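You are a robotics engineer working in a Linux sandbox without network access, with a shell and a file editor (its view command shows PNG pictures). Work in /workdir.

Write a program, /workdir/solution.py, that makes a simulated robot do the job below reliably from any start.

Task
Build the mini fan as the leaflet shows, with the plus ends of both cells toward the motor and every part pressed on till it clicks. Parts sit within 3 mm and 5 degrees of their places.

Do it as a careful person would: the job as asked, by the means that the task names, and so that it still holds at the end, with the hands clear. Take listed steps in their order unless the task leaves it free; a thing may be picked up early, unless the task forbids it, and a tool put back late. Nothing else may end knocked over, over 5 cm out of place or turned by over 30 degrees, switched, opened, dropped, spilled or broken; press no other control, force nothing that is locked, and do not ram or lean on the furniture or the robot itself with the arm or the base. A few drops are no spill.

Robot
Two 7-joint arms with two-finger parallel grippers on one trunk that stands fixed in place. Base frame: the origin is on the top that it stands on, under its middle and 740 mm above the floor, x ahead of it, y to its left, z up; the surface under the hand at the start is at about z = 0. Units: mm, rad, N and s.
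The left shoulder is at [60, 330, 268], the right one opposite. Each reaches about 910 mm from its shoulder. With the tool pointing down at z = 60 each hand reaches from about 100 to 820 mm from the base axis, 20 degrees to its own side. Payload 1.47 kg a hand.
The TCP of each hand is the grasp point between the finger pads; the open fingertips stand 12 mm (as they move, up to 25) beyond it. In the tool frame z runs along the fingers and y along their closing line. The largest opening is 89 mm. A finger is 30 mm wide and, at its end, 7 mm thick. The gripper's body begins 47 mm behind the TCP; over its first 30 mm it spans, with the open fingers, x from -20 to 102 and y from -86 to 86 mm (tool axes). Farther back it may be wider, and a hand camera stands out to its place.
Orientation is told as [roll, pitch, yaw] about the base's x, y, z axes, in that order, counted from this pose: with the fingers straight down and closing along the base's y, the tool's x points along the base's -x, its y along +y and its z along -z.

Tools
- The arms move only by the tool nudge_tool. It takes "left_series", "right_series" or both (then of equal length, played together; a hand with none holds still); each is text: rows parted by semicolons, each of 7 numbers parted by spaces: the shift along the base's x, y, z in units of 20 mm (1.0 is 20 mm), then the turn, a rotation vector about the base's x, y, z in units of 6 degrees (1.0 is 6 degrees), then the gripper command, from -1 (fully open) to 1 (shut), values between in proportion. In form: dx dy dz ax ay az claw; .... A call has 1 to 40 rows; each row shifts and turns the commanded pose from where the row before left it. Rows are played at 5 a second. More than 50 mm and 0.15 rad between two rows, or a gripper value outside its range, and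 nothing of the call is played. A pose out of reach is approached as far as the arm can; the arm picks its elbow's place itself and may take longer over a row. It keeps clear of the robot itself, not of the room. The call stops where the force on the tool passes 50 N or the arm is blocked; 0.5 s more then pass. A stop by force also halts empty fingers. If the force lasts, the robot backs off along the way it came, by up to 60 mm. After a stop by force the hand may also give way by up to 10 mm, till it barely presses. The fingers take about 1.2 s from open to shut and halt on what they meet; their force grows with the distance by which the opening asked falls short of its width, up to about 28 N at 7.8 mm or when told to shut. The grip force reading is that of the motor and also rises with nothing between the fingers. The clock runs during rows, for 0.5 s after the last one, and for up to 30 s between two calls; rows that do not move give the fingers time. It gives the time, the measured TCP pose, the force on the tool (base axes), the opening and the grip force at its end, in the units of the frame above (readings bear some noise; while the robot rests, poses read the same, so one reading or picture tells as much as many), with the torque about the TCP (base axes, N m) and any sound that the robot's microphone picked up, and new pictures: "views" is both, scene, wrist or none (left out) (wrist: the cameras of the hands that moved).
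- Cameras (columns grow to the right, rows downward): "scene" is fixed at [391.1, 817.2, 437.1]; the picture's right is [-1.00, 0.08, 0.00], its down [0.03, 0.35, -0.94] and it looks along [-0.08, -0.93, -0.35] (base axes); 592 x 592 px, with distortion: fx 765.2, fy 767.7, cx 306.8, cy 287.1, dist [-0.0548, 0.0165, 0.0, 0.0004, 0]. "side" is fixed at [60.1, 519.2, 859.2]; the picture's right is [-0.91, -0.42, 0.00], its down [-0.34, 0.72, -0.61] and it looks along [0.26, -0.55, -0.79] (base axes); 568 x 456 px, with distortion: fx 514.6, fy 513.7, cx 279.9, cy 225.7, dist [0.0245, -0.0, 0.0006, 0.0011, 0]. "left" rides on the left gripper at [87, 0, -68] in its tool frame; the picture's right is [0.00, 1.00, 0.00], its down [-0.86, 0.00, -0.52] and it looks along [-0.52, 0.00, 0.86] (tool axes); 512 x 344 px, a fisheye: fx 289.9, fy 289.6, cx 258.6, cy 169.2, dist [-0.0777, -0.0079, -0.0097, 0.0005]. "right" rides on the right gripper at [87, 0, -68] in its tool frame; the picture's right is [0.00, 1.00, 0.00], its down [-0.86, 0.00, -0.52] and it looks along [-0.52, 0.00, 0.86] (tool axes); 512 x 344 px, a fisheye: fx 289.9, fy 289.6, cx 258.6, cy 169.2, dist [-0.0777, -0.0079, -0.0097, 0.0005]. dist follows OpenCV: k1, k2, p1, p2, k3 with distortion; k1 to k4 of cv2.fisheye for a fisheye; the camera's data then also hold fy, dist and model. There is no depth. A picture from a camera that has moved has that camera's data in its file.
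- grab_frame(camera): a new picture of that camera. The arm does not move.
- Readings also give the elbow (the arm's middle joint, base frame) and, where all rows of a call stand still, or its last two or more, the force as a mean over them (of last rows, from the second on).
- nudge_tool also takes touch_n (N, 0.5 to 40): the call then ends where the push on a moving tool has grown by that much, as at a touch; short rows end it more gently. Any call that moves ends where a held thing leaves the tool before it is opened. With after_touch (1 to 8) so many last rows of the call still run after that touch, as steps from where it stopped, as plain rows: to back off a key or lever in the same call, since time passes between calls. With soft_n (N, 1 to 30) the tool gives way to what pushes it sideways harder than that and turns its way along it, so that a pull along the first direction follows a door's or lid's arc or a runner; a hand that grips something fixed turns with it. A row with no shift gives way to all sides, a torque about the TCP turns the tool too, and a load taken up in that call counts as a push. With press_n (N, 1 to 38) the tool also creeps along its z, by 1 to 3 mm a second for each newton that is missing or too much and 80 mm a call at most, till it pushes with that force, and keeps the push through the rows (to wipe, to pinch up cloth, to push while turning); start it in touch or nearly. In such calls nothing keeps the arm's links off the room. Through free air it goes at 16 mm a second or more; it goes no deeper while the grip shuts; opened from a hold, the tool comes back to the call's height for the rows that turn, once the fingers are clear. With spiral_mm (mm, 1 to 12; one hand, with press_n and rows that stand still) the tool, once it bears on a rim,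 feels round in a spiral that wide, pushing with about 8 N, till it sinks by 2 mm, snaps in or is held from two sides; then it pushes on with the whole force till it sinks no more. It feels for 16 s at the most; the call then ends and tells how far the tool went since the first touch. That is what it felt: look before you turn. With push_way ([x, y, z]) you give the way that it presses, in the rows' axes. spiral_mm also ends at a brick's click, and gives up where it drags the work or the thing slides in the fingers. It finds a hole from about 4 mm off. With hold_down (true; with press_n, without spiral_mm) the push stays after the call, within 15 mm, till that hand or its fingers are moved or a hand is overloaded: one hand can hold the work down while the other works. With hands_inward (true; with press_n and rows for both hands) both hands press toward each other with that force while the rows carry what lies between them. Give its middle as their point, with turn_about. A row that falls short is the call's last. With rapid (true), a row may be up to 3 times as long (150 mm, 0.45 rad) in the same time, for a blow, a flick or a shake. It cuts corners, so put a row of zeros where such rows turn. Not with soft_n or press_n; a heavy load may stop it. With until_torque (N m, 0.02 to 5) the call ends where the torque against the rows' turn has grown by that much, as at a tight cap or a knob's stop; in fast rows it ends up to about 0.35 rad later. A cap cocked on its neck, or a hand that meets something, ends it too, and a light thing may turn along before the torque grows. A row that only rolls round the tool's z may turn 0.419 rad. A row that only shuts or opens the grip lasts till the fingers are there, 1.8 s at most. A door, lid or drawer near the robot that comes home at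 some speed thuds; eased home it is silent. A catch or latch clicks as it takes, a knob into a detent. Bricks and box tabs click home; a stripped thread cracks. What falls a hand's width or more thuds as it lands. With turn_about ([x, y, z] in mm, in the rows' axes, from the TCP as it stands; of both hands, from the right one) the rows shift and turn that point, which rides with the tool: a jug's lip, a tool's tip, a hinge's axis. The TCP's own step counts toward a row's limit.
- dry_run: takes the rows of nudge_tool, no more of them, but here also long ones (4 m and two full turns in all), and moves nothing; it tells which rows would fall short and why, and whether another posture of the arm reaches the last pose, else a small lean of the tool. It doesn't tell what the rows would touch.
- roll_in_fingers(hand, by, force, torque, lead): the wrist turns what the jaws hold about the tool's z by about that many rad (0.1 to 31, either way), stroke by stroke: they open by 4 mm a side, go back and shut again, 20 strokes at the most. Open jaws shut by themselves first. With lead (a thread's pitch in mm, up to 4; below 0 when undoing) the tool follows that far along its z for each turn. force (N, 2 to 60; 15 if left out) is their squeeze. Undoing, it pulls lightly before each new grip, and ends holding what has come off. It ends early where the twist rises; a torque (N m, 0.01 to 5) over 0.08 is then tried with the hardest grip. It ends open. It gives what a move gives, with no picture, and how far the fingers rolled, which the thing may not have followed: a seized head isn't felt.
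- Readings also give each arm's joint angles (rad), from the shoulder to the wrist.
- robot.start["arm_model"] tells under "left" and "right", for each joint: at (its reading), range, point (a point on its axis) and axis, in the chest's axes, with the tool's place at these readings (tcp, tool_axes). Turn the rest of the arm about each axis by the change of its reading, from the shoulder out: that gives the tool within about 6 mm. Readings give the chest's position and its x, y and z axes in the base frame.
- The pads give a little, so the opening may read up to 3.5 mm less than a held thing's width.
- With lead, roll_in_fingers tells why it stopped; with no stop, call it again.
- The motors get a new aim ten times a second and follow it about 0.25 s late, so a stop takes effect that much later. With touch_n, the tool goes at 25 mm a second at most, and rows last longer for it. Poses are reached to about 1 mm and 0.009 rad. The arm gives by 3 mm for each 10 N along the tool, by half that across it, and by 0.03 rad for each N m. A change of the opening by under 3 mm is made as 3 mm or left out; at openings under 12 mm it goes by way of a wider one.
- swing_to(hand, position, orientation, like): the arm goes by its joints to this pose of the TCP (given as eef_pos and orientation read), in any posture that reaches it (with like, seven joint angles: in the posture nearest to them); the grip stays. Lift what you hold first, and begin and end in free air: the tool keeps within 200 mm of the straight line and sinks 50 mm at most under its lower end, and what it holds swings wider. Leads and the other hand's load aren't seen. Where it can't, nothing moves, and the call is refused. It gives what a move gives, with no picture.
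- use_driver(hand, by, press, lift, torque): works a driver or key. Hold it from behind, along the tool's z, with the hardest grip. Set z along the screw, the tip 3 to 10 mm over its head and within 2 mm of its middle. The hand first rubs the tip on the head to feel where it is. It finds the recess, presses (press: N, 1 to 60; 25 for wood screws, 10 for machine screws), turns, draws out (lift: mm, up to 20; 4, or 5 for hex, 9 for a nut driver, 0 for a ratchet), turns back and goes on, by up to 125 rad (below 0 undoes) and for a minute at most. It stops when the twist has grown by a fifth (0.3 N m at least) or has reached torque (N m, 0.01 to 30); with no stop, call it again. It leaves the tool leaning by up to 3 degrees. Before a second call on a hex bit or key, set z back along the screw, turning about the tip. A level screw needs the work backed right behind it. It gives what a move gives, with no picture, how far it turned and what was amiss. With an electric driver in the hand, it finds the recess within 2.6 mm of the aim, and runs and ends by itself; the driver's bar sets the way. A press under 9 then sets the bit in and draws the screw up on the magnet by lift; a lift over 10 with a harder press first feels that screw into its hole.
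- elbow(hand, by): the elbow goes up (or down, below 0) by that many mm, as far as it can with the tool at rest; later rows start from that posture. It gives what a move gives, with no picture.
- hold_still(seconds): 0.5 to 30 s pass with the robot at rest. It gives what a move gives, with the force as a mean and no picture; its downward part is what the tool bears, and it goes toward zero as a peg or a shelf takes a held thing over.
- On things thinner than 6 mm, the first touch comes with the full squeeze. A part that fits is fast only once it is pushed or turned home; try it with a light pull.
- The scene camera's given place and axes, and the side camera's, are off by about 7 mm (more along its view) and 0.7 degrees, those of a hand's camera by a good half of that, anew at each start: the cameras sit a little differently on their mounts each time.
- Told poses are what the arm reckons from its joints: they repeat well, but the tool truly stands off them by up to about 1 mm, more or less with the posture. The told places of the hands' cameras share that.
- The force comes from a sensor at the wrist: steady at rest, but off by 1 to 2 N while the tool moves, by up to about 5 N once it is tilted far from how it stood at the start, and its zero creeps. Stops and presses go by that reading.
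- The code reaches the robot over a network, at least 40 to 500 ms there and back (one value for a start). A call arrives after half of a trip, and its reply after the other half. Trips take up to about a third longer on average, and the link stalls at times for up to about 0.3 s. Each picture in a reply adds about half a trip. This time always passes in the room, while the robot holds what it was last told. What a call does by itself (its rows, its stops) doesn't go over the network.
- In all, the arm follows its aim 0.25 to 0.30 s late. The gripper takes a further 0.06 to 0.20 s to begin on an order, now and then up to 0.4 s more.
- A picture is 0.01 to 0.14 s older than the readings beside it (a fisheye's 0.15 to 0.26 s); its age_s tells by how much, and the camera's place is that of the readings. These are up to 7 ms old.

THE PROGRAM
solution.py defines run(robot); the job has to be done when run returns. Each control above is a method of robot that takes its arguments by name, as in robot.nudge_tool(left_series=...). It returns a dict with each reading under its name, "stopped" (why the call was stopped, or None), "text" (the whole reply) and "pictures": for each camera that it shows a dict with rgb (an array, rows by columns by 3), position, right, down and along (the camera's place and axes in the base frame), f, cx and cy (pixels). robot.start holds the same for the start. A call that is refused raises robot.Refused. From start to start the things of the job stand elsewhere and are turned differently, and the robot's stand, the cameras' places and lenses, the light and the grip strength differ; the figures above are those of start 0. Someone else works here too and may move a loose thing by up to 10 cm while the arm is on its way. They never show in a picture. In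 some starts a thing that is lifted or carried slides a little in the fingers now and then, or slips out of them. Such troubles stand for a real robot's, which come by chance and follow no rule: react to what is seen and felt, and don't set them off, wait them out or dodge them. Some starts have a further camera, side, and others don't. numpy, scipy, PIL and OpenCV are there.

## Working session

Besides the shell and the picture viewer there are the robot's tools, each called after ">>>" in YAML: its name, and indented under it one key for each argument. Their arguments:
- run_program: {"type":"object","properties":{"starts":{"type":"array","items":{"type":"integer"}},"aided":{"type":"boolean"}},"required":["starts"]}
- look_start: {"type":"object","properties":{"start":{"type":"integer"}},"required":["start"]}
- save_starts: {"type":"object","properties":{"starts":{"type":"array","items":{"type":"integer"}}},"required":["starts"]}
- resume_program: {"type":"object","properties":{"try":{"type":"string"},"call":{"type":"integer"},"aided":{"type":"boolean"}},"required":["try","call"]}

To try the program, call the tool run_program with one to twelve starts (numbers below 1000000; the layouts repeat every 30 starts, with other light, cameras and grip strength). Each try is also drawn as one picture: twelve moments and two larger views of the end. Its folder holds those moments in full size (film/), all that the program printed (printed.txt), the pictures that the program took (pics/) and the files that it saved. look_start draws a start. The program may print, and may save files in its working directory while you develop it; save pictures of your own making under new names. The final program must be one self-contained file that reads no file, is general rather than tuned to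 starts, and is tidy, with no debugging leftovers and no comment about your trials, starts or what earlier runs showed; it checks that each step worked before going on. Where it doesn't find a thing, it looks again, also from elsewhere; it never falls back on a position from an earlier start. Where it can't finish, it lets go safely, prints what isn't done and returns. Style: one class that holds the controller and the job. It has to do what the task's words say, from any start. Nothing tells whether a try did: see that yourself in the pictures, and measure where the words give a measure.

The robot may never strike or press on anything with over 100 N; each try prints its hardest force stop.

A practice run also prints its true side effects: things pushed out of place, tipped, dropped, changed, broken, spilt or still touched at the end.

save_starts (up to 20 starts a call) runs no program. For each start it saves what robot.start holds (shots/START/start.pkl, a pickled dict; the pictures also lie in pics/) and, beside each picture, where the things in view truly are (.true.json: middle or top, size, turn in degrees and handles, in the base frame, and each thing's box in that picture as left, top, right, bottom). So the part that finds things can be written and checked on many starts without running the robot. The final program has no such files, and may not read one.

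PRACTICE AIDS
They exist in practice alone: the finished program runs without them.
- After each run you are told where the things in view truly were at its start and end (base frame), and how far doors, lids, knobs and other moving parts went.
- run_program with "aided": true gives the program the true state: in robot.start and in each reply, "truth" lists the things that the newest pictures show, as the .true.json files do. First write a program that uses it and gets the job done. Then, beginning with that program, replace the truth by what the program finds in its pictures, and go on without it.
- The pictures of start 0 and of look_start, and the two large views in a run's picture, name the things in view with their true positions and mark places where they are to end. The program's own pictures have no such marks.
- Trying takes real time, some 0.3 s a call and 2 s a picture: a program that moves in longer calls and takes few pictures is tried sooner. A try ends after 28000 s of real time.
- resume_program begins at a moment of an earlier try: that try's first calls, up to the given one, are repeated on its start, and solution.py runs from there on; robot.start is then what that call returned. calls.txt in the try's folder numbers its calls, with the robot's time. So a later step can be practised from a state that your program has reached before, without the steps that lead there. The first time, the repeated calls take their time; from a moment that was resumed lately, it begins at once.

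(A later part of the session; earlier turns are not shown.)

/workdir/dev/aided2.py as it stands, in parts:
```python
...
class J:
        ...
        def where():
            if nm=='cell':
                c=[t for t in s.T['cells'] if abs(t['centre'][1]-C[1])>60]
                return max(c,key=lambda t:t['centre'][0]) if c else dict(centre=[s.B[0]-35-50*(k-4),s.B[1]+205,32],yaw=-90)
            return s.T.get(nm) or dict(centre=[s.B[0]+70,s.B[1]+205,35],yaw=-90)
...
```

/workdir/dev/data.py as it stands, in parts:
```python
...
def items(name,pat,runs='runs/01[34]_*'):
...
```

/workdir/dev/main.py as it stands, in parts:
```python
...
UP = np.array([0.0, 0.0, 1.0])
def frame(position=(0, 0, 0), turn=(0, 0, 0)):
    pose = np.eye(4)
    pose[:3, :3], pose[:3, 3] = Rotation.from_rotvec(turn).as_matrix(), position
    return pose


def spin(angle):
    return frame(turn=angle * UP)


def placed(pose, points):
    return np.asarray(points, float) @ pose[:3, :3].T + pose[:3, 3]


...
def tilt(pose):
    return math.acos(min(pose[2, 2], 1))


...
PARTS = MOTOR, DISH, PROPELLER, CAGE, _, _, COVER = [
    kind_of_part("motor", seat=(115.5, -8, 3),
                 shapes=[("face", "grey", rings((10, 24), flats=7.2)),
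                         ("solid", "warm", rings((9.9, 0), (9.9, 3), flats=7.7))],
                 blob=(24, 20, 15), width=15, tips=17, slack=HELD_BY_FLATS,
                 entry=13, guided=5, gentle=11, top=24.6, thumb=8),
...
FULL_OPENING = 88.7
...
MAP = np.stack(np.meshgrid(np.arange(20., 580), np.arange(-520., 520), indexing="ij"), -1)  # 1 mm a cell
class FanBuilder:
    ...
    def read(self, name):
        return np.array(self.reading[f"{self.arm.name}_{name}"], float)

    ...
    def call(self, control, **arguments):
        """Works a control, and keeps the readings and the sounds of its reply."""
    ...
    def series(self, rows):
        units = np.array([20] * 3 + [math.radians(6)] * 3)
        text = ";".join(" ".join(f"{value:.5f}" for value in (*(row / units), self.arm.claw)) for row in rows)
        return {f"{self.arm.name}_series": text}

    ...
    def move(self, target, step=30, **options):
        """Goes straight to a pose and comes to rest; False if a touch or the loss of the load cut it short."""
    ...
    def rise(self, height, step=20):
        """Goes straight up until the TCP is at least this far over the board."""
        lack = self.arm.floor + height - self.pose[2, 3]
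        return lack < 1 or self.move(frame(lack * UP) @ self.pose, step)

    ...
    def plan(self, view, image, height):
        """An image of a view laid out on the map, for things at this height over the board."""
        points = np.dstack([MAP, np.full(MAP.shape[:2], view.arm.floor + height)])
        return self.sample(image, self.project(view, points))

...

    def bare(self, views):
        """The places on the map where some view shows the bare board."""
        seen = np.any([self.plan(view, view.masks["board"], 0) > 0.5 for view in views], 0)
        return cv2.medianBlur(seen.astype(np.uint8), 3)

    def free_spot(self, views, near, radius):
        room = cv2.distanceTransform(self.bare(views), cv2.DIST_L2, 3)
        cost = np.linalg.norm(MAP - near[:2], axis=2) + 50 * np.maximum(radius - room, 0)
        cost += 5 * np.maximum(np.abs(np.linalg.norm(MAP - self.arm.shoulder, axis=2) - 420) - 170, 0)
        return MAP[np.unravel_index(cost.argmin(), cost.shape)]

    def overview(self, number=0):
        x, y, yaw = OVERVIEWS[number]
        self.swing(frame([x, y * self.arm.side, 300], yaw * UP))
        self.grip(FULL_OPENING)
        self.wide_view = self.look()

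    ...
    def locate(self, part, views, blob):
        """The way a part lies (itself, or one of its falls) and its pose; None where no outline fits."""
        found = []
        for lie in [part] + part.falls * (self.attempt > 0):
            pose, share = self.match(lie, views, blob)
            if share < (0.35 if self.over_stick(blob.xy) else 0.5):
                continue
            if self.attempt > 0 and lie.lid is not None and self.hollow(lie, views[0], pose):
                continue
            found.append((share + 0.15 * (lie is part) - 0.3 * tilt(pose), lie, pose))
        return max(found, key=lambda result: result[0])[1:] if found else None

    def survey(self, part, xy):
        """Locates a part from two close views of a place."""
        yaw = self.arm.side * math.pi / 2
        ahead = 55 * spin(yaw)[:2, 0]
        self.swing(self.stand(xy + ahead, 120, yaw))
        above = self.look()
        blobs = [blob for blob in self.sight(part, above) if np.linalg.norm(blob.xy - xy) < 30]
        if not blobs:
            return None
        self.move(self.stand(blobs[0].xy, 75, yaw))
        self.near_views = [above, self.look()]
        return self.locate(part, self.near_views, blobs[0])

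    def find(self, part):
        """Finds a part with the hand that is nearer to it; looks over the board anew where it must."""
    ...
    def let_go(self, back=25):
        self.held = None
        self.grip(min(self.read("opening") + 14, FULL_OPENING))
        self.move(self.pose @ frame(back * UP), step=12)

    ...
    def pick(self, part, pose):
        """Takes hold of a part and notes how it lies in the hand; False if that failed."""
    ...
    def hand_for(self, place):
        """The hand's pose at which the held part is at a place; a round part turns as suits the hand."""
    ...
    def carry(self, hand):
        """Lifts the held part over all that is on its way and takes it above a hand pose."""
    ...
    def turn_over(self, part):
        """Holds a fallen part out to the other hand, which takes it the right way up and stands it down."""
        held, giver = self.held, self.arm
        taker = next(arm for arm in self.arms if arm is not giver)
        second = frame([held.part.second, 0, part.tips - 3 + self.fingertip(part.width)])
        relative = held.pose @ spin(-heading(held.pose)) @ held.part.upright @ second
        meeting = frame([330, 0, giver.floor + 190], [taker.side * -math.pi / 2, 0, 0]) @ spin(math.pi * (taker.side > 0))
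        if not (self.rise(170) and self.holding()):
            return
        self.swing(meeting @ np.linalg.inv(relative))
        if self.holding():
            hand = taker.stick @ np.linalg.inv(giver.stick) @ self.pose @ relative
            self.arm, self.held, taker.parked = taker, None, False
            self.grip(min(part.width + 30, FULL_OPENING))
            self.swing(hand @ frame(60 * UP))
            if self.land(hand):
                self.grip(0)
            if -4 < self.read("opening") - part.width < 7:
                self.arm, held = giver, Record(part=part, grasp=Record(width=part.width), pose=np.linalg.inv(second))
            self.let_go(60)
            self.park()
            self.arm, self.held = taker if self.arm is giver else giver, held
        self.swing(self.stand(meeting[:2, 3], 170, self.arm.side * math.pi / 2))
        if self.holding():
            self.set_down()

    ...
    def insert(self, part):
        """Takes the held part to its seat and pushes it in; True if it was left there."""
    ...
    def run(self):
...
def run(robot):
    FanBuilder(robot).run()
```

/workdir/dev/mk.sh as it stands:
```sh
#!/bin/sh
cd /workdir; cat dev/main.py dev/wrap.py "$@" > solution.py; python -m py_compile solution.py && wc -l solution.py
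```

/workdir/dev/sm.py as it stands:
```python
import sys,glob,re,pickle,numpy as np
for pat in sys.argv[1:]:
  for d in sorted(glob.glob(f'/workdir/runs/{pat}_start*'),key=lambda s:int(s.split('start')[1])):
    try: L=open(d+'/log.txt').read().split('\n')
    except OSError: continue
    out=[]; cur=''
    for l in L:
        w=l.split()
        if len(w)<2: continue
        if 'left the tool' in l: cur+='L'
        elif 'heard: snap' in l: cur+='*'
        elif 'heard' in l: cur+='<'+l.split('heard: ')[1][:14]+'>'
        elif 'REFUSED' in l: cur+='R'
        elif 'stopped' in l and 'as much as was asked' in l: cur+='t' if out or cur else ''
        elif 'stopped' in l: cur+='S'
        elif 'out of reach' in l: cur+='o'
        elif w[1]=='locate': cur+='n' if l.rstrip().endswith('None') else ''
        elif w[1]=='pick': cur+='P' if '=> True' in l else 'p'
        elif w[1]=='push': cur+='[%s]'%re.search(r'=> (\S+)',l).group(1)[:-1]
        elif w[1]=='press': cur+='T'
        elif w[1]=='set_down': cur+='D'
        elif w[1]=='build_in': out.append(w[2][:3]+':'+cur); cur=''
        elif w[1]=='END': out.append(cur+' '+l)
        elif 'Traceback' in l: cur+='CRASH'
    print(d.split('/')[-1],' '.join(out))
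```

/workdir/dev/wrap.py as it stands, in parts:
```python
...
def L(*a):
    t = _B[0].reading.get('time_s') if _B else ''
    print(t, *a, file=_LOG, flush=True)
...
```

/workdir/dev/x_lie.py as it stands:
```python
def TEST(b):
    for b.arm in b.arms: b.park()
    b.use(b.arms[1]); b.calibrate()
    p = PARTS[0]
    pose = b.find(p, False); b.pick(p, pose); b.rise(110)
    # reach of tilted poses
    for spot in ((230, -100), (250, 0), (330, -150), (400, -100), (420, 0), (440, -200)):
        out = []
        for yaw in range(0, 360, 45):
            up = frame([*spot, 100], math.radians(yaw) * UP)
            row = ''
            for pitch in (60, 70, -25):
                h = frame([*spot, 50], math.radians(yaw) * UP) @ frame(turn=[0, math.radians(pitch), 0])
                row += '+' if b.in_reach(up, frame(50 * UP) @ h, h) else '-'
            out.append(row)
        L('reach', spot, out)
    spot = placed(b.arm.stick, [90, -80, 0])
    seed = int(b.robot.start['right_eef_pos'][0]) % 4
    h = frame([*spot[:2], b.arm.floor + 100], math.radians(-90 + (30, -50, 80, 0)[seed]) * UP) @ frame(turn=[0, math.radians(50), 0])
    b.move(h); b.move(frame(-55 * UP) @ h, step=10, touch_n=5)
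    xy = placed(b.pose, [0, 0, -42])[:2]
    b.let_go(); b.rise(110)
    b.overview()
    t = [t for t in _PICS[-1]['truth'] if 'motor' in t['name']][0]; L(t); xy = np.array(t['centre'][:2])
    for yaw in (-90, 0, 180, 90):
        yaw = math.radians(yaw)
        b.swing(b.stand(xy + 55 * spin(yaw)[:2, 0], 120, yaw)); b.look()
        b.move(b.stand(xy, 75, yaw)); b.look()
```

```bash
cd /workdir; python - <<'E'
s=open('dev/main.py').read()
a="share + 0.15 * (lie is part) - 0.3 * tilt(pose)"
assert a in s
s=s.replace(a,"share + 0.1 * (lie is part) + 0.2 * (tilt(pose) < 0.001)")
open('dev/main.py','w').write(s)
E
cat > dev/x_flip.py <<'E'

# practice only: lays each part down wrongly before it is built in
import zlib
def TEST(b):
    seed = zlib.crc32(np.array(b.robot.start['left_joint angles']).tobytes())
    rng = np.random.default_rng(seed); build = b.build_in
    def spoiled(part):
        b.attempt = 0
        if part.falls:
            lie, pose = b.find(part)
            if part is MOTOR:
                flat = rng.random() < 0.5; L('SPOIL motor flat', flat)
                fake = Record(**{**vars(part), 'grips': [(90, 20)], 'width': 20, 'slack': (3, 3, 3, .004, .004, .004)}) if flat else part
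                b.pick(fake, pose); b.rise(110)
                spot = placed(b.arm.stick, [60, -75, 0])
                h = frame([*spot[:2], b.arm.floor + 100], math.radians(-90 + rng.uniform(-60, 90)) * UP) @ frame(turn=[0, math.radians(68), 0])
                b.move(h); b.move(frame(-62 * UP) @ h, step=10, touch_n=5); b.let_go(); b.rise(130)
            elif b.pick(part, pose):
                side = part is COVER and rng.random() < 0.5; L('SPOIL', part.name, 'side', side)
                b.held.part = part.falls[-1] if side else part.falls[0]
                fake = Record(**vars(part))
                if side: b.held.pose = b.held.pose @ frame([0, 0, -3.5]); fake.width = 19
                b.turn_over(fake); b.held = None; b.rise(90)
            b.overview()
        L('SPOILED'); build(part)
    b.build_in = spoiled
    b.run()
E
python - <<'E'
s=open('/workdir/dev/x_flip.py').read()
s=s.replace("L('SPOILED'); build(part)","L('SPOILED'); b.wide_view.masks = {k: v * (not part.falls) for k, v in b.wide_view.masks.items()}; first[0] = bool(part.falls); build(part)")
s=s.replace("    def spoiled(part):","    first = [False]; find = b.find\n    def refind(part):\n        if first[0]: b.attempt = max(b.attempt, 1)\n        return find(part)\n    b.find = refind\n    def spoiled(part):\n        first[0] = False")
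s=s.replace("; b.wide_view.masks = {k: v * (not part.falls) for k, v in b.wide_view.masks.items()}","").replace("            b.overview()\n","")
open('/workdir/dev/x_flip.py','w').write(s)
E
dev/mk.sh dev/x_flip.py
```

```text
1075 solution.py
```

>>> run_program:
  starts: [18,26]
  aided: true

```text
start 18: the program ran to its end; ended at 12 s after 8 calls; force stops 0; side effects: none; picture: runs/023_start18/film.png
truly, at the start (base frame, mm): fan motor middle [280.0, -145.0, 42.0], turned -90.0 degrees; guard dish middle [285.0, -220.0, 31.0], turned -90.0 degrees; fan propeller middle [370.0, -140.0, 41.0], turned -90.0 degrees; guard cage middle [385.0, -220.0, 36.0], turned -90.0 degrees; blue cell middle [265.0, 230.0, 32.0], turned -90.0 degrees; blue cell middle [315.0, 230.0, 32.0], turned -90.0 degrees; battery cover middle [420.0, 230.0, 35.0], turned -90.0 degrees; fan stick middle [357.0, 45.0, 38.0], turned -90.0 degrees; mini fan board middle [350.0, 25.0, 21.0], turned -90.0 degrees; mini fan leaflet middle [617.0, 50.0, 133.0], turned -91.0 degrees
truly, at the end (base frame, mm): fan motor middle [280.0, -145.0, 42.0], turned -90.0 degrees; guard dish middle [285.0, -220.0, 31.0], turned -90.0 degrees; fan propeller middle [370.0, -140.0, 41.0], turned -90.0 degrees; guard cage middle [385.0, -220.0, 36.0], turned -90.0 degrees; blue cell middle [265.0, 230.0, 32.0], turned -90.0 degrees; blue cell middle [315.0, 230.0, 32.0], turned -90.0 degrees; battery cover middle [420.0, 230.0, 35.0], turned -90.0 degrees; fan stick middle [357.0, 45.0, 38.0], turned -90.0 degrees; mini fan board middle [350.0, 25.0, 21.0], turned -90.0 degrees; mini fan leaflet middle [617.0, 50.0, 133.0], turned -91.0 degrees
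CRASH ^
  File "solution.py", line 1022, in f
    L(name, ' '.join(map(_fmt, a)) if name != 'adjust' else len(a[0]), '=>', _fmt(r), extra(self) if extra else '')
            ~~~~~~~~^^^^^^^^^^^^^^
  File "solution.py", line 992, in _fmt
    if isinstance(x, Record): return (getattr(x, 'name', '') + ('~%d' % x.width) * hasattr(x, 'upright')) or ('blob' + str(x.xy.round().tolist()) + '%.0fx%.0f' % (x.length, x.breadth) if hasattr(x, 'xy') else 'view')
                                                                        ^^^^^^^
AttributeError: 'types.SimpleNamespace' object has no attribute 'width'

start 26: the program ran to its end; ended at 13 s after 8 calls; force stops 0; side effects: none; picture: runs/023_start26/film.png
truly, at the start (base frame, mm): fan motor middle [230.0, -145.0, 42.0], turned -90.0 degrees; guard dish middle [235.0, -220.0, 31.0], turned -90.0 degrees; fan propeller middle [320.0, -140.0, 41.0], turned -90.0 degrees; guard cage middle [335.0, -220.0, 36.0], turned -90.0 degrees; blue cell middle [215.0, 230.0, 32.0], turned -90.0 degrees; blue cell middle [265.0, 230.0, 32.0], turned -90.0 degrees; battery cover middle [370.0, 230.0, 35.0], turned -90.0 degrees; mini fan leaflet middle [581.0, 40.0, 133.0], turned -91.0 degrees; fan stick middle [307.0, 45.0, 38.0], turned -90.0 degrees; mini fan board middle [300.0, 25.0, 21.0], turned -90.0 degrees
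truly, at the end (base frame, mm): fan motor middle [230.0, -145.0, 42.0], turned -90.0 degrees; guard dish middle [235.0, -220.0, 31.0], turned -90.0 degrees; fan propeller middle [320.0, -140.0, 41.0], turned -90.0 degrees; guard cage middle [335.0, -220.0, 36.0], turned -90.0 degrees; blue cell middle [215.0, 230.0, 32.0], turned -90.0 degrees; blue cell middle [265.0, 230.0, 32.0], turned -90.0 degrees; battery cover middle [370.0, 230.0, 35.0], turned -90.0 degrees; fan stick middle [307.0, 45.0, 38.0], turned -90.0 degrees; mini fan board middle [300.0, 25.0, 21.0], turned -90.0 degrees; mini fan leaflet middle [581.0, 40.0, 133.0], turned -91.0 degrees
CRASH ^
  File "solution.py", line 1022, in f
    L(name, ' '.join(map(_fmt, a)) if name != 'adjust' else len(a[0]), '=>', _fmt(r), extra(self) if extra else '')
            ~~~~~~~~^^^^^^^^^^^^^^
  File "solution.py", line 992, in _fmt
    if isinstance(x, Record): return (getattr(x, 'name', '') + ('~%d' % x.width) * hasattr(x, 'upright')) or ('blob' + str(x.xy.round().tolist()) + '%.0fx%.0f' % (x.length, x.breadth) if hasattr(x, 'xy') else 'view')
                                                                        ^^^^^^^
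AttributeError: 'types.SimpleNamespace' object has no attribute 'width'
```

```bash
cd /workdir; sed -i "s/('~%d' % x.width) \* hasattr(x, 'upright')/('~%d' % x.width if hasattr(x, 'upright') else '')/" dev/wrap.py; dev/mk.sh dev/x_flip.py
```

```text
1075 solution.py
```

>>> run_program:
  starts: [18]
  aided: true

```text
start 18: the program ran to its end; ended at 1477 s after 1054 calls; force stops 0; side effects: none; picture: runs/024_start18/film.png
truly, at the start (base frame, mm): fan motor middle [280.0, -145.0, 42.0], turned -90.0 degrees; guard dish middle [285.0, -220.0, 31.0], turned -90.0 degrees; fan propeller middle [370.0, -140.0, 41.0], turned -90.0 degrees; guard cage middle [385.0, -220.0, 36.0], turned -90.0 degrees; blue cell middle [265.0, 230.0, 32.0], turned -90.0 degrees; blue cell middle [315.0, 230.0, 32.0], turned -90.0 degrees; battery cover middle [420.0, 230.0, 35.0], turned -90.0 degrees; fan stick middle [357.0, 45.0, 38.0], turned -90.0 degrees; mini fan board middle [350.0, 25.0, 21.0], turned -90.0 degrees; mini fan leaflet middle [617.0, 50.0, 133.0], turned -91.0 degrees
truly, at the end (base frame, mm): fan motor middle [353.0, -37.0, 45.0], turned 90.0 degrees; guard dish middle [353.0, -37.0, 47.0], turned -90.0 degrees; fan propeller middle [353.0, -37.0, 61.0], turned -102.0 degrees; guard cage middle [353.0, -37.0, 60.0], turned -79.0 degrees; blue cell middle [361.0, 51.0, 45.0], turned -90.0 degrees; blue cell middle [360.0, 107.0, 44.0], turned -89.0 degrees; battery cover middle [360.0, 79.0, 45.0], turned 90.0 degrees
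The fan is built: all seven parts clicked home.
```

```bash
cd /workdir; python dev/sm.py 024; grep -E "SPOIL|turn_over|locate|match|hollow|!!|REFUSED|land|_survey|pick " runs/024_start18/log.txt | sed -e 's/\[view,view\] //; s/\.0,/,/g; s/\.0\]/]/g; s/, /,/g; s/; the commanded.*//' | awk '!/_survey/ || !p {print} {p=/_survey/}' | cut -c1-170 | head -120
```

```text
024_start18 mot:PPLP*[0.3] dis:PtDPtDtptptpPtDP*[-0.0] pro:PtDPtDP*[-0.0] cag:PtDPtDpP*[0.1] fir:P[4.4]*[0.1]T sec:P[3.6]*[-0.7]T cov:PRtDPtDPtDP*[-1.2]  1477.2 END done 7
109.7    pic 14 0_survey [([280,-145,42],-90,0,25.0)]
112.7 match motor blob[282,-144]20x14 => [P(280.6,-144.1,25.7|-0,-0,-91.8),0.61] 
112.7 locate motor blob[282,-144]20x14 => [motor,P(280.6,-144.1,25.7|-0,-0,-91.8)] 
112.7 SPOIL motor flat True
120.3    pic 16 0_pick [([280,-145,42],-90,0,25.0)]
122.8    pic 17 0_pick [([280,-144,42],-90,0,25.0)]
122.8 pick motor P(280.6,-144.1,25.7|-0,-0,-91.8) => True P(-0.4,0.1,-42.1|0.1,0.1,-89.7) P(280.7,-143.9,67.8|-0.1,0.1,-1.6) w20.0 True
138.7 SPOILED
165.2    pic 21 0_survey [([294,48,42],158,0,25.0)]
168.0 match motor blob[296,48]20x16 => [P(294.4,47.1,25.7|0,-0,-21.6),0.64] 
168.0 match motor~18 blob[296,48]20x16 => [P(312.8,39.5,35.1|-1.4,5.2,156.7),0.34] 
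168.0 locate motor blob[296,48]20x16 => [motor,P(294.4,47.1,25.7|0,-0,-21.6)] 
175.4    pic 23 0_pick [([294,48,42],158,0,25.0)]
178.0    pic 24 0_pick [([293,47,42],159,0,25.0)]
178.0 pick motor P(294.4,47.1,25.7|0,-0,-21.6) => True P(-0.7,1.1,-42.5|0,0.1,180.0) P(293.9,47.2,68.2|-0.2,0.1,158.4) w15.1 True
179.7    !! nudge_tool stopped in row 6 (left hand): the held thing left the tool
193.8    pic 26 0_survey [([311,23,42],138,0,25.0)]
196.7 match motor blob[313,23]19x15 => [P(311.8,22.3,25.7|-0,-0,-42.0),0.67] 
196.7 match motor~18 blob[313,23]19x15 => [P(325,8.2,34.6|3.2,2.3,136.4),0.38] 
196.7 locate motor blob[313,23]19x15 => [motor,P(311.8,22.3,25.7|-0,-0,-42.0)] 
205.2    pic 28 0_pick [([311,23,42],138,0,25.0)]
207.7    pic 29 0_pick [([311,23,42],138,0,25.0)]
207.7 pick motor P(311.8,22.3,25.7|-0,-0,-42.0) => True P(0.6,1,-42.0|-0,-0,-180.0) P(312.6,22.1,67.7|0.1,0,138.0) w14.8 True
227.6    !! nudge_tool heard: snap
260.1    pic 34 1_survey [([285,-220,31],-90,0,25.0)]
262.9 match dish blob[286,-219]58x57 => [P(285.6,-219.5,25.7|-0,0,-90.1),0.91] 
262.9 locate dish blob[286,-219]58x57 => [dish,P(285.6,-219.5,25.7|-0,0,-90.1)] 
269.2    pic 36 1_pick [([285,-220,31],-90,0,25.0)]
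272.3    pic 37 1_pick [([286,-220,31],-90,0,25.0)]
272.3 pick dish P(285.6,-219.5,25.7|-0,0,-90.1) => True P(-0.7,0.1,-23.5|-0.1,0,-0.2) P(286,-219.8,49.2|0.1,0,-89.9) w58.0 True
272.3 SPOIL dish side False
313.4    !! nudge_tool stopped in row 7 (left hand): the force on the tool changed by as much as was asked
318.2 turn_over dish => None 
319.8 SPOILED
349.7    pic 41 1_survey [([247,-163,31],173,180,25.0)]
352.5 match dish blob[248,-162]60x59 => [P(247.2,-162.5,29.7|0.4,0.5,-7.8),0.81] 
352.5 match dish~58 blob[248,-162]60x59 => [P(247.2,-162.3,25.7|-0,0,-97.5),0.87] 
352.5 locate dish blob[248,-162]60x59 => [dish~58,P(247.2,-162.3,25.7|-0,0,-97.5)] 
360.2    pic 43 1_pick [([247,-163,31],173,180,25.0)]
363.3    pic 44 1_pick [([246,-163,31],173,180,25.0)]
363.3 pick dish~58 P(247.2,-162.3,25.7|-0,0,-97.5) => True P(-0.8,0.1,-23.5|0.3,-0.1,0.0) P(247.1,-162.5,49.2|-0.3,0.1,-97.6) w58.0 True
405.1    !! nudge_tool stopped in row 9 (left hand): the force on the tool changed by as much as was asked
410.3 turn_over dish => None 
441.1    pic 48 1_survey [([312,-116,31],-98,0,25.0)]
443.9 match dish blob[314,-116]58x58 => [P(312.5,-115.9,25.7|-0,0,-98.1),0.90] 
443.9 match dish~58 blob[314,-116]58x58 => [P(312.4,-116.2,20.6|-2.5,0.6,-7.9),0.74] 
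443.9 locate dish blob[314,-116]58x58 => [dish,P(312.5,-115.9,25.7|-0,0,-98.1)] 
446.0    !! nudge_tool stopped in row 6 (right hand): the force on the tool changed by as much as was asked
448.6 land P(312.5,-115.9,49.4|-0,0,-98.1) => False 
448.6 pick dish P(312.5,-115.9,25.7|-0,0,-98.1) => False EMPTY
460.7    pic 51 1_survey [([312,-116,31],-98,0,25.0)]
463.5 match dish blob[314,-115]58x58 => [P(312.5,-115.9,25.7|-0,0,-98.1),0.91] 
463.5 match dish~58 blob[314,-115]58x58 => [P(312.5,-116.1,20.7|-2.4,0.1,-7.8),0.74] 
463.5 locate dish blob[314,-115]58x58 => [dish,P(312.5,-115.9,25.7|-0,0,-98.1)] 
465.4    !! nudge_tool stopped in row 6 (right hand): the force on the tool changed by as much as was asked
468.0 land P(312.5,-115.9,49.4|-0,0,-83.1) => False 
468.0 pick dish P(312.5,-115.9,25.7|-0,0,-98.1) => False EMPTY
479.9    pic 54 1_survey [([312,-116,31],-98,0,25.0)]
482.7 match dish blob[314,-115]59x58 => [P(312.7,-116,25.7|-0,0,-98.1),0.90] 
482.7 match dish~58 blob[314,-115]59x58 => [P(312.6,-116.2,20.7|-2.1,0.7,-8.0),0.73] 
482.7 locate dish blob[314,-115]59x58 => [dish,P(312.7,-116,25.7|-0,0,-98.1)] 
485.1    !! nudge_tool stopped in row 6 (right hand): the force on the tool changed by as much as was asked
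487.6 land P(312.7,-116,49.4|-0,0,-113.1) => False 
487.6 pick dish P(312.7,-116,25.7|-0,0,-98.1) => False EMPTY
500.0    pic 57 1_survey [([312,-116,31],-98,0,25.0)]
502.8 match dish blob[314,-114]58x58 => [P(312.7,-115.8,25.7|-0,0,-98.1),0.91] 
502.8 match dish~58 blob[314,-114]58x58 => [P(312.7,-115.8,21.3|-0.5,0.4,-7.6),0.74] 
502.8 locate dish blob[314,-114]58x58 => [dish,P(312.7,-115.8,25.7|-0,0,-98.1)] 
511.1    pic 59 1_pick [([312,-116,31],-98,0,25.0)]
514.6    pic 60 1_pick [([312,-116,31],-98,0,25.0)]
514.6 pick dish P(312.7,-115.8,25.7|-0,0,-98.1) => True P(0.7,-0.5,-23.4|-0,0.4,59.9) P(313.2,-115.8,49.1|0.3,-0.1,-157.9) w57.7 True
521.0    !! nudge_tool stopped in row 10 (right hand): the force on the tool changed by as much as was asked
538.6    pic 62 1_survey [([277,-193,31],-90,0,25.0)]
541.4 match dish blob[278,-192]58x58 => [P(278,-192.8,25.7|-0,0,-90.6),0.90] 
541.4 match dish~58 blob[278,-192]58x58 => [P(278,-192.8,21.4|-0.6,0.3,-0.8),0.72] 
541.4 locate dish blob[278,-192]58x58 => [dish,P(278,-192.8,25.7|-0,0,-90.6)] 
548.7    pic 64 1_pick [([277,-193,31],-90,0,25.0)]
551.8    pic 65 1_pick [([278,-193,31],-90,0,25.0)]
551.8 pick dish P(278,-192.8,25.7|-0,0,-90.6) => True P(0.5,-0.1,-23.6|-0.1,0.3,0.2) P(278.4,-192,49.3|0.1,-0.2,-90.7) w58.0 True
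567.0    !! nudge_tool heard: snap
583.4    pic 68 2_survey [([370,-140,41],-102,0,35.0)]
586.2 match propeller blob[372,-140]48x48 => [P(370.6,-139.6,35.7|-0,-0,-90.7),0.99] 
586.2 locate propeller blob[372,-140]48x48 => [propeller,P(370.6,-139.6,35.7|-0,-0,-90.7)] 
593.2    pic 70 2_pick [([370,-140,41],-102,0,35.0)]
596.3    pic 71 2_pick [([370,-140,41],-102,0,35.0)]
596.3 pick propeller P(370.6,-139.6,35.7|-0,-0,-90.7) => True P(-0.5,0,-24.8|-0.1,-0.4,0.2) P(370.2,-140,60.5|0.1,0.4,-90.8) w45.2 True
596.3 SPOIL propeller side False
633.9    !! nudge_tool stopped in row 7 (left hand): the force on the tool changed by as much as was asked
638.7 turn_over propeller => None 
640.4 SPOILED
666.5    pic 75 2_survey [([278,-80,31],12,180,25.0)]
669.4 match propeller blob[280,-78]46x46 => [P(278.4,-80.6,25.8|0,-0,-90.6),0.94] 
669.4 hollow propeller view P(278.4,-80.6,25.8|0,-0,-90.6) => True 
669.4 match propeller~46 blob[280,-78]46x46 => [P(278.4,-79.4,25.7|0,0,-90.6),0.97] 
669.4 locate propeller blob[280,-78]46x46 => [propeller~46,P(278.4,-79.4,25.7|0,0,-90.6)] 
674.8    pic 77 2_pick [([278,-80,31],12,180,25.0)]
677.9    pic 78 2_pick [([278,-80,31],11,180,25.0)]
677.9 pick propeller~46 P(278.4,-79.4,25.7|0,0,-90.6) => True P(-0.1,-0.2,-25.0|-0.4,0.2,0.3) P(279.1,-78.8,50.7|0.4,-0.1,-90.9) w45.2 True
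716.1    !! nudge_tool stopped in row 9 (left hand): the force on the tool changed by as much as was asked
721.2 turn_over propeller => None 
732.8    pic 80 2_survey [([444,-52,31],-102,0,25.0)]
735.6 match propeller blob[446,-52]46x45 => [P(445,-52.5,25.7|-0,0,-89.8),0.93] 
735.6 hollow propeller view P(445,-52.5,25.7|-0,0,-89.8) => False 
735.6 match propeller~46 blob[446,-52]46x45 => [P(444.9,-52.4,22.7|-0.2,1.3,-89.8),0.93] 
735.6 locate propeller blob[446,-52]46x45 => [propeller,P(445,-52.5,25.7|-0,0,-89.8)] 
741.0    pic 82 2_pick [([444,-52,31],-102,0,25.0)]
744.1    pic 83 2_pick [([444,-52,31],-102,0,25.0)]
744.1 pick propeller P(445,-52.5,25.7|-0,0,-89.8) => True P(-0.5,0.3,-25.1|0.3,-0.4,-179.9) P(445.1,-52.4,50.8|0.3,-0.4,90.1) w45.2 True
759.3    !! nudge_tool heard: snap
792.2    pic 88 3_survey [([385,-220,36],-90,0,25.0)]
795.9 match cage blob[386,-220]63x62 => [P(385.7,-219.7,25.7|-0,0,-90.3),0.95] 
795.9 locate cage blob[386,-220]63x62 => [cage,P(385.7,-219.7,25.7|-0,0,-90.3)] 
801.4    pic 90 3_pick [([385,-220,36],-90,0,25.0)]
804.7    pic 91 3_pick [([385,-220,36],-90,0,25.0)]
804.7 pick cage P(385.7,-219.7,25.7|-0,0,-90.3) => True P(-0.3,0.2,-23.3|-0,0.1,-0.1) P(385.9,-219.8,49.0|0,-0.1,-90.2) w59.3 True
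804.7 SPOIL cage side False
841.2    !! nudge_tool stopped in row 10 (left hand): the force on the tool changed by as much as was asked
846.5 turn_over cage => None 
848.1 SPOILED
874.6    pic 95 3_survey [([274,-165,36],-10,180,25.0)]
```

```bash
cd /workdir; grep -E "SPOIL|turn_over|locate|match|hollow|!!|REFUSED|land|_survey|pick " runs/024_start18/log.txt | sed -e 's/\[view,view\] //; s/\.0,/,/g; s/\.0\]/]/g; s/, /,/g; s/; the commanded.*//' | awk '!/_survey/ || !p {print} {p=/_survey/}' | cut -c1-250 | tail -n +120 | grep -v -E "first cell|second cell|_pick|4_sur|5_sur|snap"; grep swing runs/024_start18/log.txt | sed -n '9,22p' | cut -c1-200 | sed 's/\[[^]]*\] ->//'
```

```text
874.6    pic 95 3_survey [([274,-165,36],-10,180,25.0)]
877.4 match cage blob[276,-166]65x64 => [P(274.6,-164.7,31.7|-0.4,0.9,-90.2),1.00] 
877.4 match cage~59 blob[276,-166]65x64 => [P(274.6,-164.8,25.7|-0,0,-90.2),0.99] 
877.4 locate cage blob[276,-166]65x64 => [cage~59,P(274.6,-164.8,25.7|-0,0,-90.2)] 
886.8 pick cage~59 P(274.6,-164.8,25.7|-0,0,-90.2) => True P(-0.6,-0.1,-23.4|0.2,-0,0.3) P(275.1,-165.2,49.1|-0.2,0.1,-90.5) w58.5 True
925.8    !! nudge_tool stopped in row 7 (left hand): the force on the tool changed by as much as was asked
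930.6 turn_over cage => None 
958.5    pic 102 3_survey [([357,-200,36],-79,0,25.0)]
962.2 match cage blob[358,-200]62x62 => [P(358,-199.4,25.7|-0,0,-90.1),0.50] 
962.2 match cage~59 blob[358,-200]62x62 => [P(354.6,-201.1,19.7|-11.9,-5.2,-89.6),0.51] 
962.2 locate cage blob[358,-200]62x62 => [cage~59,P(354.6,-201.1,19.7|-11.9,-5.2,-89.6)] 
969.4 pick cage~59 P(354.6,-201.1,19.7|-11.9,-5.2,-89.6) => False EMPTY
981.5    pic 106 3_survey [([412,-205,36],-79,0,25.0)]
984.3 match cage blob[414,-206]62x62 => [P(412.2,-205.3,25.7|-0,0,-90.1),0.96] 
984.3 match cage~59 blob[414,-206]62x62 => [P(411.8,-205.6,19.0|-1.7,-0.6,-90.1),0.94] 
984.3 locate cage blob[414,-206]62x62 => [cage,P(412.2,-205.3,25.7|-0,0,-90.1)] 
993.6 pick cage P(412.2,-205.3,25.7|-0,0,-90.1) => True P(0.4,-0.2,-23.4|-0.1,0.4,-0.1) P(412.8,-204.5,49.1|0.1,-0.4,-90.0) w58.0 True
1018.1 SPOILED
1101.2 SPOILED
1181.0    pic 130 6_survey [([420,230,35],-90,0,25.0)]
1184.7 match cover blob[421,240]110x31 => [P(420.3,229.6,25.7|-0,0,-89.7),1.00] 
1184.7 locate cover blob[421,240]110x31 => [cover,P(420.3,229.6,25.7|-0,0,-89.7)] 
1192.8 pick cover P(420.3,229.6,25.7|-0,0,-89.7) => True P(-0.1,0.3,-31.2|0,-0.1,179.9) P(420.1,229.7,56.9|0.1,-0.1,90.6) w25.5 True
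1192.8 SPOIL cover side True
1217.3 REFUSED swing_to it found no way there; nothing moved
1233.3    !! nudge_tool stopped in row 5 (right hand): the force on the tool changed by as much as was asked
1237.8 turn_over cover => None 
1239.2 SPOILED
1265.8    pic 137 6_survey [([288,170,38],-90,90,25.0)]
1268.6 match cover blob[289,184]108x25 => [P(287,169.1,31.0|3.7,2.3,-89.9),0.51] 
1268.6 hollow cover view P(287,169.1,31.0|3.7,2.3,-89.9) => True 
1268.6 match cover~26 blob[289,184]108x25 => [P(287,169.1,31.0|3.7,2.3,-89.9),0.51] 
1268.6 match cover~19 blob[289,184]108x25 => [P(287.5,166.3,35.0|-2,-9.6,-89.5),0.69] 
1268.6 locate cover blob[289,184]108x25 => [cover~19,P(287.5,166.3,35.0|-2,-9.6,-89.5)] 
1277.5 pick cover~19 P(287.5,166.3,35.0|-2,-9.6,-89.5) => True P(1.7,0.5,-34.9|0,4.1,180.0) P(288.8,171.6,65.6|2.4,9.8,90.4) w20.0 True
1316.9    !! nudge_tool stopped in row 9 (right hand): the force on the tool changed by as much as was asked
1322.0 turn_over cover => None 
1349.8    pic 144 6_survey [([409,226,35],-90,180,25.0)]
1352.6 match cover blob[410,236]110x30 => [P(409.8,237.6,25.7|-0,-0,-90.0),0.78] 
1352.6 hollow cover view P(409.8,237.6,25.7|-0,-0,-90.0) => True 
1352.6 match cover~26 blob[410,236]110x30 => [P(409.8,237.6,25.7|-0,-0,-90.0),0.78] 
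1352.6 match cover~19 blob[410,236]110x30 => [P(405.8,232.3,42.2|-8.5,-30.5,-86.4),0.52] 
1352.6 locate cover blob[410,236]110x30 => [cover~26,P(409.8,237.6,25.7|-0,-0,-90.0)] 
1362.1 pick cover~26 P(409.8,237.6,25.7|-0,-0,-90.0) => True P(-1.2,0.4,-31.4|-0,0.1,180.0) P(409.6,237.4,57.1|0,0.2,90.0) w25.5 True
1398.1    !! nudge_tool stopped in row 7 (right hand): the force on the tool changed by as much as was asked
1402.9 turn_over cover => None 
1430.8    pic 151 6_survey [([277,173,36],90,1,25.0)]
1433.6 match cover blob[278,184]106x30 => [P(277.6,171.4,25.8|-0,0,-90.2),0.94] 
1433.6 hollow cover view P(277.6,171.4,25.8|-0,0,-90.2) => False 
1433.6 match cover~26 blob[278,184]106x30 => [P(277.6,171.4,25.8|-0,0,-90.2),0.94] 
1433.6 match cover~19 blob[278,184]106x30 => [P(281.6,164.2,41.6|5.6,-17.1,-91.9),0.57] 
1433.6 locate cover blob[278,184]106x30 => [cover,P(277.6,171.4,25.8|-0,0,-90.2)] 
1443.7 pick cover P(277.6,171.4,25.8|-0,0,-90.2) => True P(0.7,0.2,-31.2|0,0.2,180.0) P(277.5,170.7,57.0|-0.1,0.2,89.7) w25.5 True
139.9    swing right  [0.983, -0.471, -0.061, 2.281, -0.026, 1.328, -2.21] [270.3, -60.2, 300.4]
147.5    swing right  [-0.656, -0.644, -0.042, 2.285, -0.023, 1.497, -2.258] [279.1, -520.3, 340.1]
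150.2    swing left  [0.979, -0.466, -0.059, 2.278, -0.023, 1.332, -2.208] [270.1, 60.1, 299.9]
155.5    swing left  [0.801, -0.166, -0.101, 2.424, -0.026, 0.885, -0.853] [361.2, 78.4, 160.6]
162.9    swing left  [0.855, -0.38, -0.093, 2.67, -0.044, 0.846, -0.773] [295.9, 104.6, 145.6]
184.0    swing left  [0.983, -0.471, -0.059, 2.281, -0.028, 1.33, -2.206] [269.8, 60.9, 299.9]
190.2    swing left  [0.881, -0.264, -0.098, 2.566, -0.031, 0.843, -0.763] [312.1, 78.9, 145.6]
242.0    swing left  [-0.656, -0.641, -0.038, 2.283, -0.023, 1.497, -2.258] [279.5, 520.2, 340.1]
244.6    swing right  [0.981, -0.468, -0.056, 2.279, -0.026, 1.33, -2.201] [269.6, -59.6, 299.8]
249.2    swing right  [0.922, 0.201, 0.016, 1.993, -0.005, 0.949, -0.632] [361.3, 79.5, 160.4]
256.9    swing right  [-0.332, -0.918, 0.593, 2.902, 0.515, 1.122, -1.756] [288.2, -273.1, 145.9]
275.0    swing right  [1.742, -1.319, -1.518, 2.826, 1.093, 0.267, -2.55] [329.9, -32.6, 214.5]
279.5    swing left  [1.583, -1.447, -1.613, 2.92, 0.552, 0.239, -0.579] [329.3, 58.5, 215.2]
293.4    swing right  [-0.654, -0.635, -0.042, 2.281, -0.024, 1.499, -2.255] [279.9, -520.9, 339.7]
```

```bash
cd /workdir; cat > dev/ed.py <<'E'
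class Ed:
    def __init__(s,f='/workdir/dev/main.py'): s.f=f; s.s=open(f).read()
    def rep(s,a,b,n=1):
        assert s.s.count(a)==n,(s.s.count(a),a); s.s=s.s.replace(a,b)
    def between(s,a,b,new):
        i=s.s.index(a); j=s.s.index(b,i); s.s=s.s[:i]+new+s.s[j:]
    def save(s): open(s.f,'w').write(s.s)
E
python - <<'E'
import sys; sys.path.insert(0,'dev'); from ed import Ed
e=Ed()
e.between('    def bare(self','    def free_spot','''    def bare(self, views):
        """The places on the map where the board is bare, by the first view that shows them."""
        seen = np.zeros(MAP.shape[:2])
        for view in views:
            seen = np.where(seen > 0.99, seen, self.plan(view, 1 + view.masks["board"], 0))
        return cv2.morphologyEx(cv2.medianBlur((seen > 1.5).astype(np.uint8), 3), cv2.MORPH_OPEN, np.ones((7, 7)))

''')
e.rep("ahead = 55 * spin(yaw)[:2, 0]","ahead = min(85 - part.blob[1] / 2, 55) * spin(yaw)[:2, 0]")
e.rep("frame([330, 0, giver.floor + 190]","frame([390, 0, giver.floor + 190]")
e.save()
E
cat > dev/x_roll.py <<'E'

# practice only: topples the motor and rolls a cell away
import zlib
def TEST(b):
    seed = zlib.crc32(np.array(b.robot.start['left_joint angles']).tobytes())
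    rng = np.random.default_rng(seed + 1); build = b.build_in
    first = [False]; find = b.find
    def refind(part):
        if first[0]: b.attempt = max(b.attempt, 1)
        return find(part)
    b.find = refind
    def spoiled(part):
        first[0] = False; b.attempt = 0
        if part is not MOTOR and part is not PARTS[4]:
            if len(b.done) > 4: raise RuntimeError('end of test')
            return b.done.append(part)
        lie, pose = b.find(part)
        if part is MOTOR:
            flat = rng.random() < 0.5; L('SPOIL motor flat', flat)
            fake = Record(**{**vars(part), 'grips': [(90, 20)], 'width': 20, 'slack': (3, 3, 3, .004, .004, .004)}) if flat else part
            b.pick(fake, pose); b.rise(110)
            spot = placed(b.arm.stick, [rng.uniform(110, 150), -75, 0])
            h = frame([*spot[:2], b.arm.floor + 100], math.radians(-90 + rng.uniform(-20, 60)) * UP) @ frame(turn=[0, math.radians(72), 0])
            b.move(h); b.move(frame(-52 * UP) @ h, step=10, touch_n=5); b.let_go(50); b.rise(130)
        elif b.pick(part, pose):
            kind = rng.choice(['far', 'far', 'far', 'near', 'cradle', 'cradle']); L('SPOIL cell', kind)
            x, y, v = dict(far=(rng.uniform(-100, 100), 100, 25), near=(rng.uniform(-100, 100), -115, -20), cradle=(rng.uniform(-70, 60), -62, 12))[kind]
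            hand = b.hand_for(b.arm.stick @ frame([x, y - 2 * v * (kind != 'cradle'), 11], rng.uniform(-.15, .15) * UP))
            b.carry(hand); b.move(hand, step=10)
            key = b.arm.name + '_series'; row = np.array([v, 0, 0, 0, 0, 0.])
            text = b.series([row])[key]; b.arm.claw = 1 - 2 * 40 / FULL_OPENING
            b.call('nudge_tool', **{key: text + ';' + b.series([row + [0, 0, 15, 0, 0, 0], np.array([0, 0, 30, 0, 0, 0.])])[key]})
            b.held = None; b.rise(100)
        L('SPOILED'); first[0] = True; build(part)
    b.build_in = spoiled
    b.run()
E
dev/mk.sh dev/x_roll.py; timeout 500 python t5.py 020_start1 020_start8 | cut -c1-100
```

```text
1081 solution.py
_start1 15 moto 0 0.57/0 0.49/11  -> 0 c0.2 o20 w15  
_start1 21 dish 0 0.90/0 0.74/1  -> 0 c0.2 o20 w58  
_start1 27 prop 0 1.00/0 1.00/1 lid0.93 -> 0 c0.2 o20 w46  
_start1 33 cage 0 0.97/0 0.96/1  -> 0 c0.2 o20 w59  
_start1 41 firs 3 0.95/0  -> 0 c0.2 o20 w14  
_start1 47 seco 3 0.96/0  -> 0 c0.2 o20 w14  
_start1 53 cove 0 1.00/0 1.00/0 0.57/18 lid0.94 -> 0 c0.2 o20 w26  
_start1 58 cove 0 1.00/0 1.00/0 0.46/18 lid0.89 -> 0 c0.2 o20 w26  
_start8 15 moto 0 0.63/0 0.47/9  -> 0 c0.2 o20 w15  
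_start8 21 dish 0 0.90/0 0.73/3  -> 0 c0.2 o20 w58  
_start8 27 prop 0 1.00/0 1.00/1 lid0.92 -> 0 c0.2 o20 w46  
_start8 32 prop 0 0.91/0 0.91/3 lid0.94 -> 0 c0.2 o20 w46  
_start8 38 cage 0 0.95/0 0.96/2  -> 0 c0.2 o20 w59  
_start8 46 firs 3 0.94/0  -> 0 c0.2 o20 w14  
_start8 51 firs 78 0.91/0  -> 0 c0.2 o20 w14  
_start8 60 seco 78 0.89/0  -> 0 c0.2 o20 w14  
_start8 67 cove 0 1.00/0 1.00/0 0.54/18 lid0.99 -> 0 c0.2 o20 w26  
```

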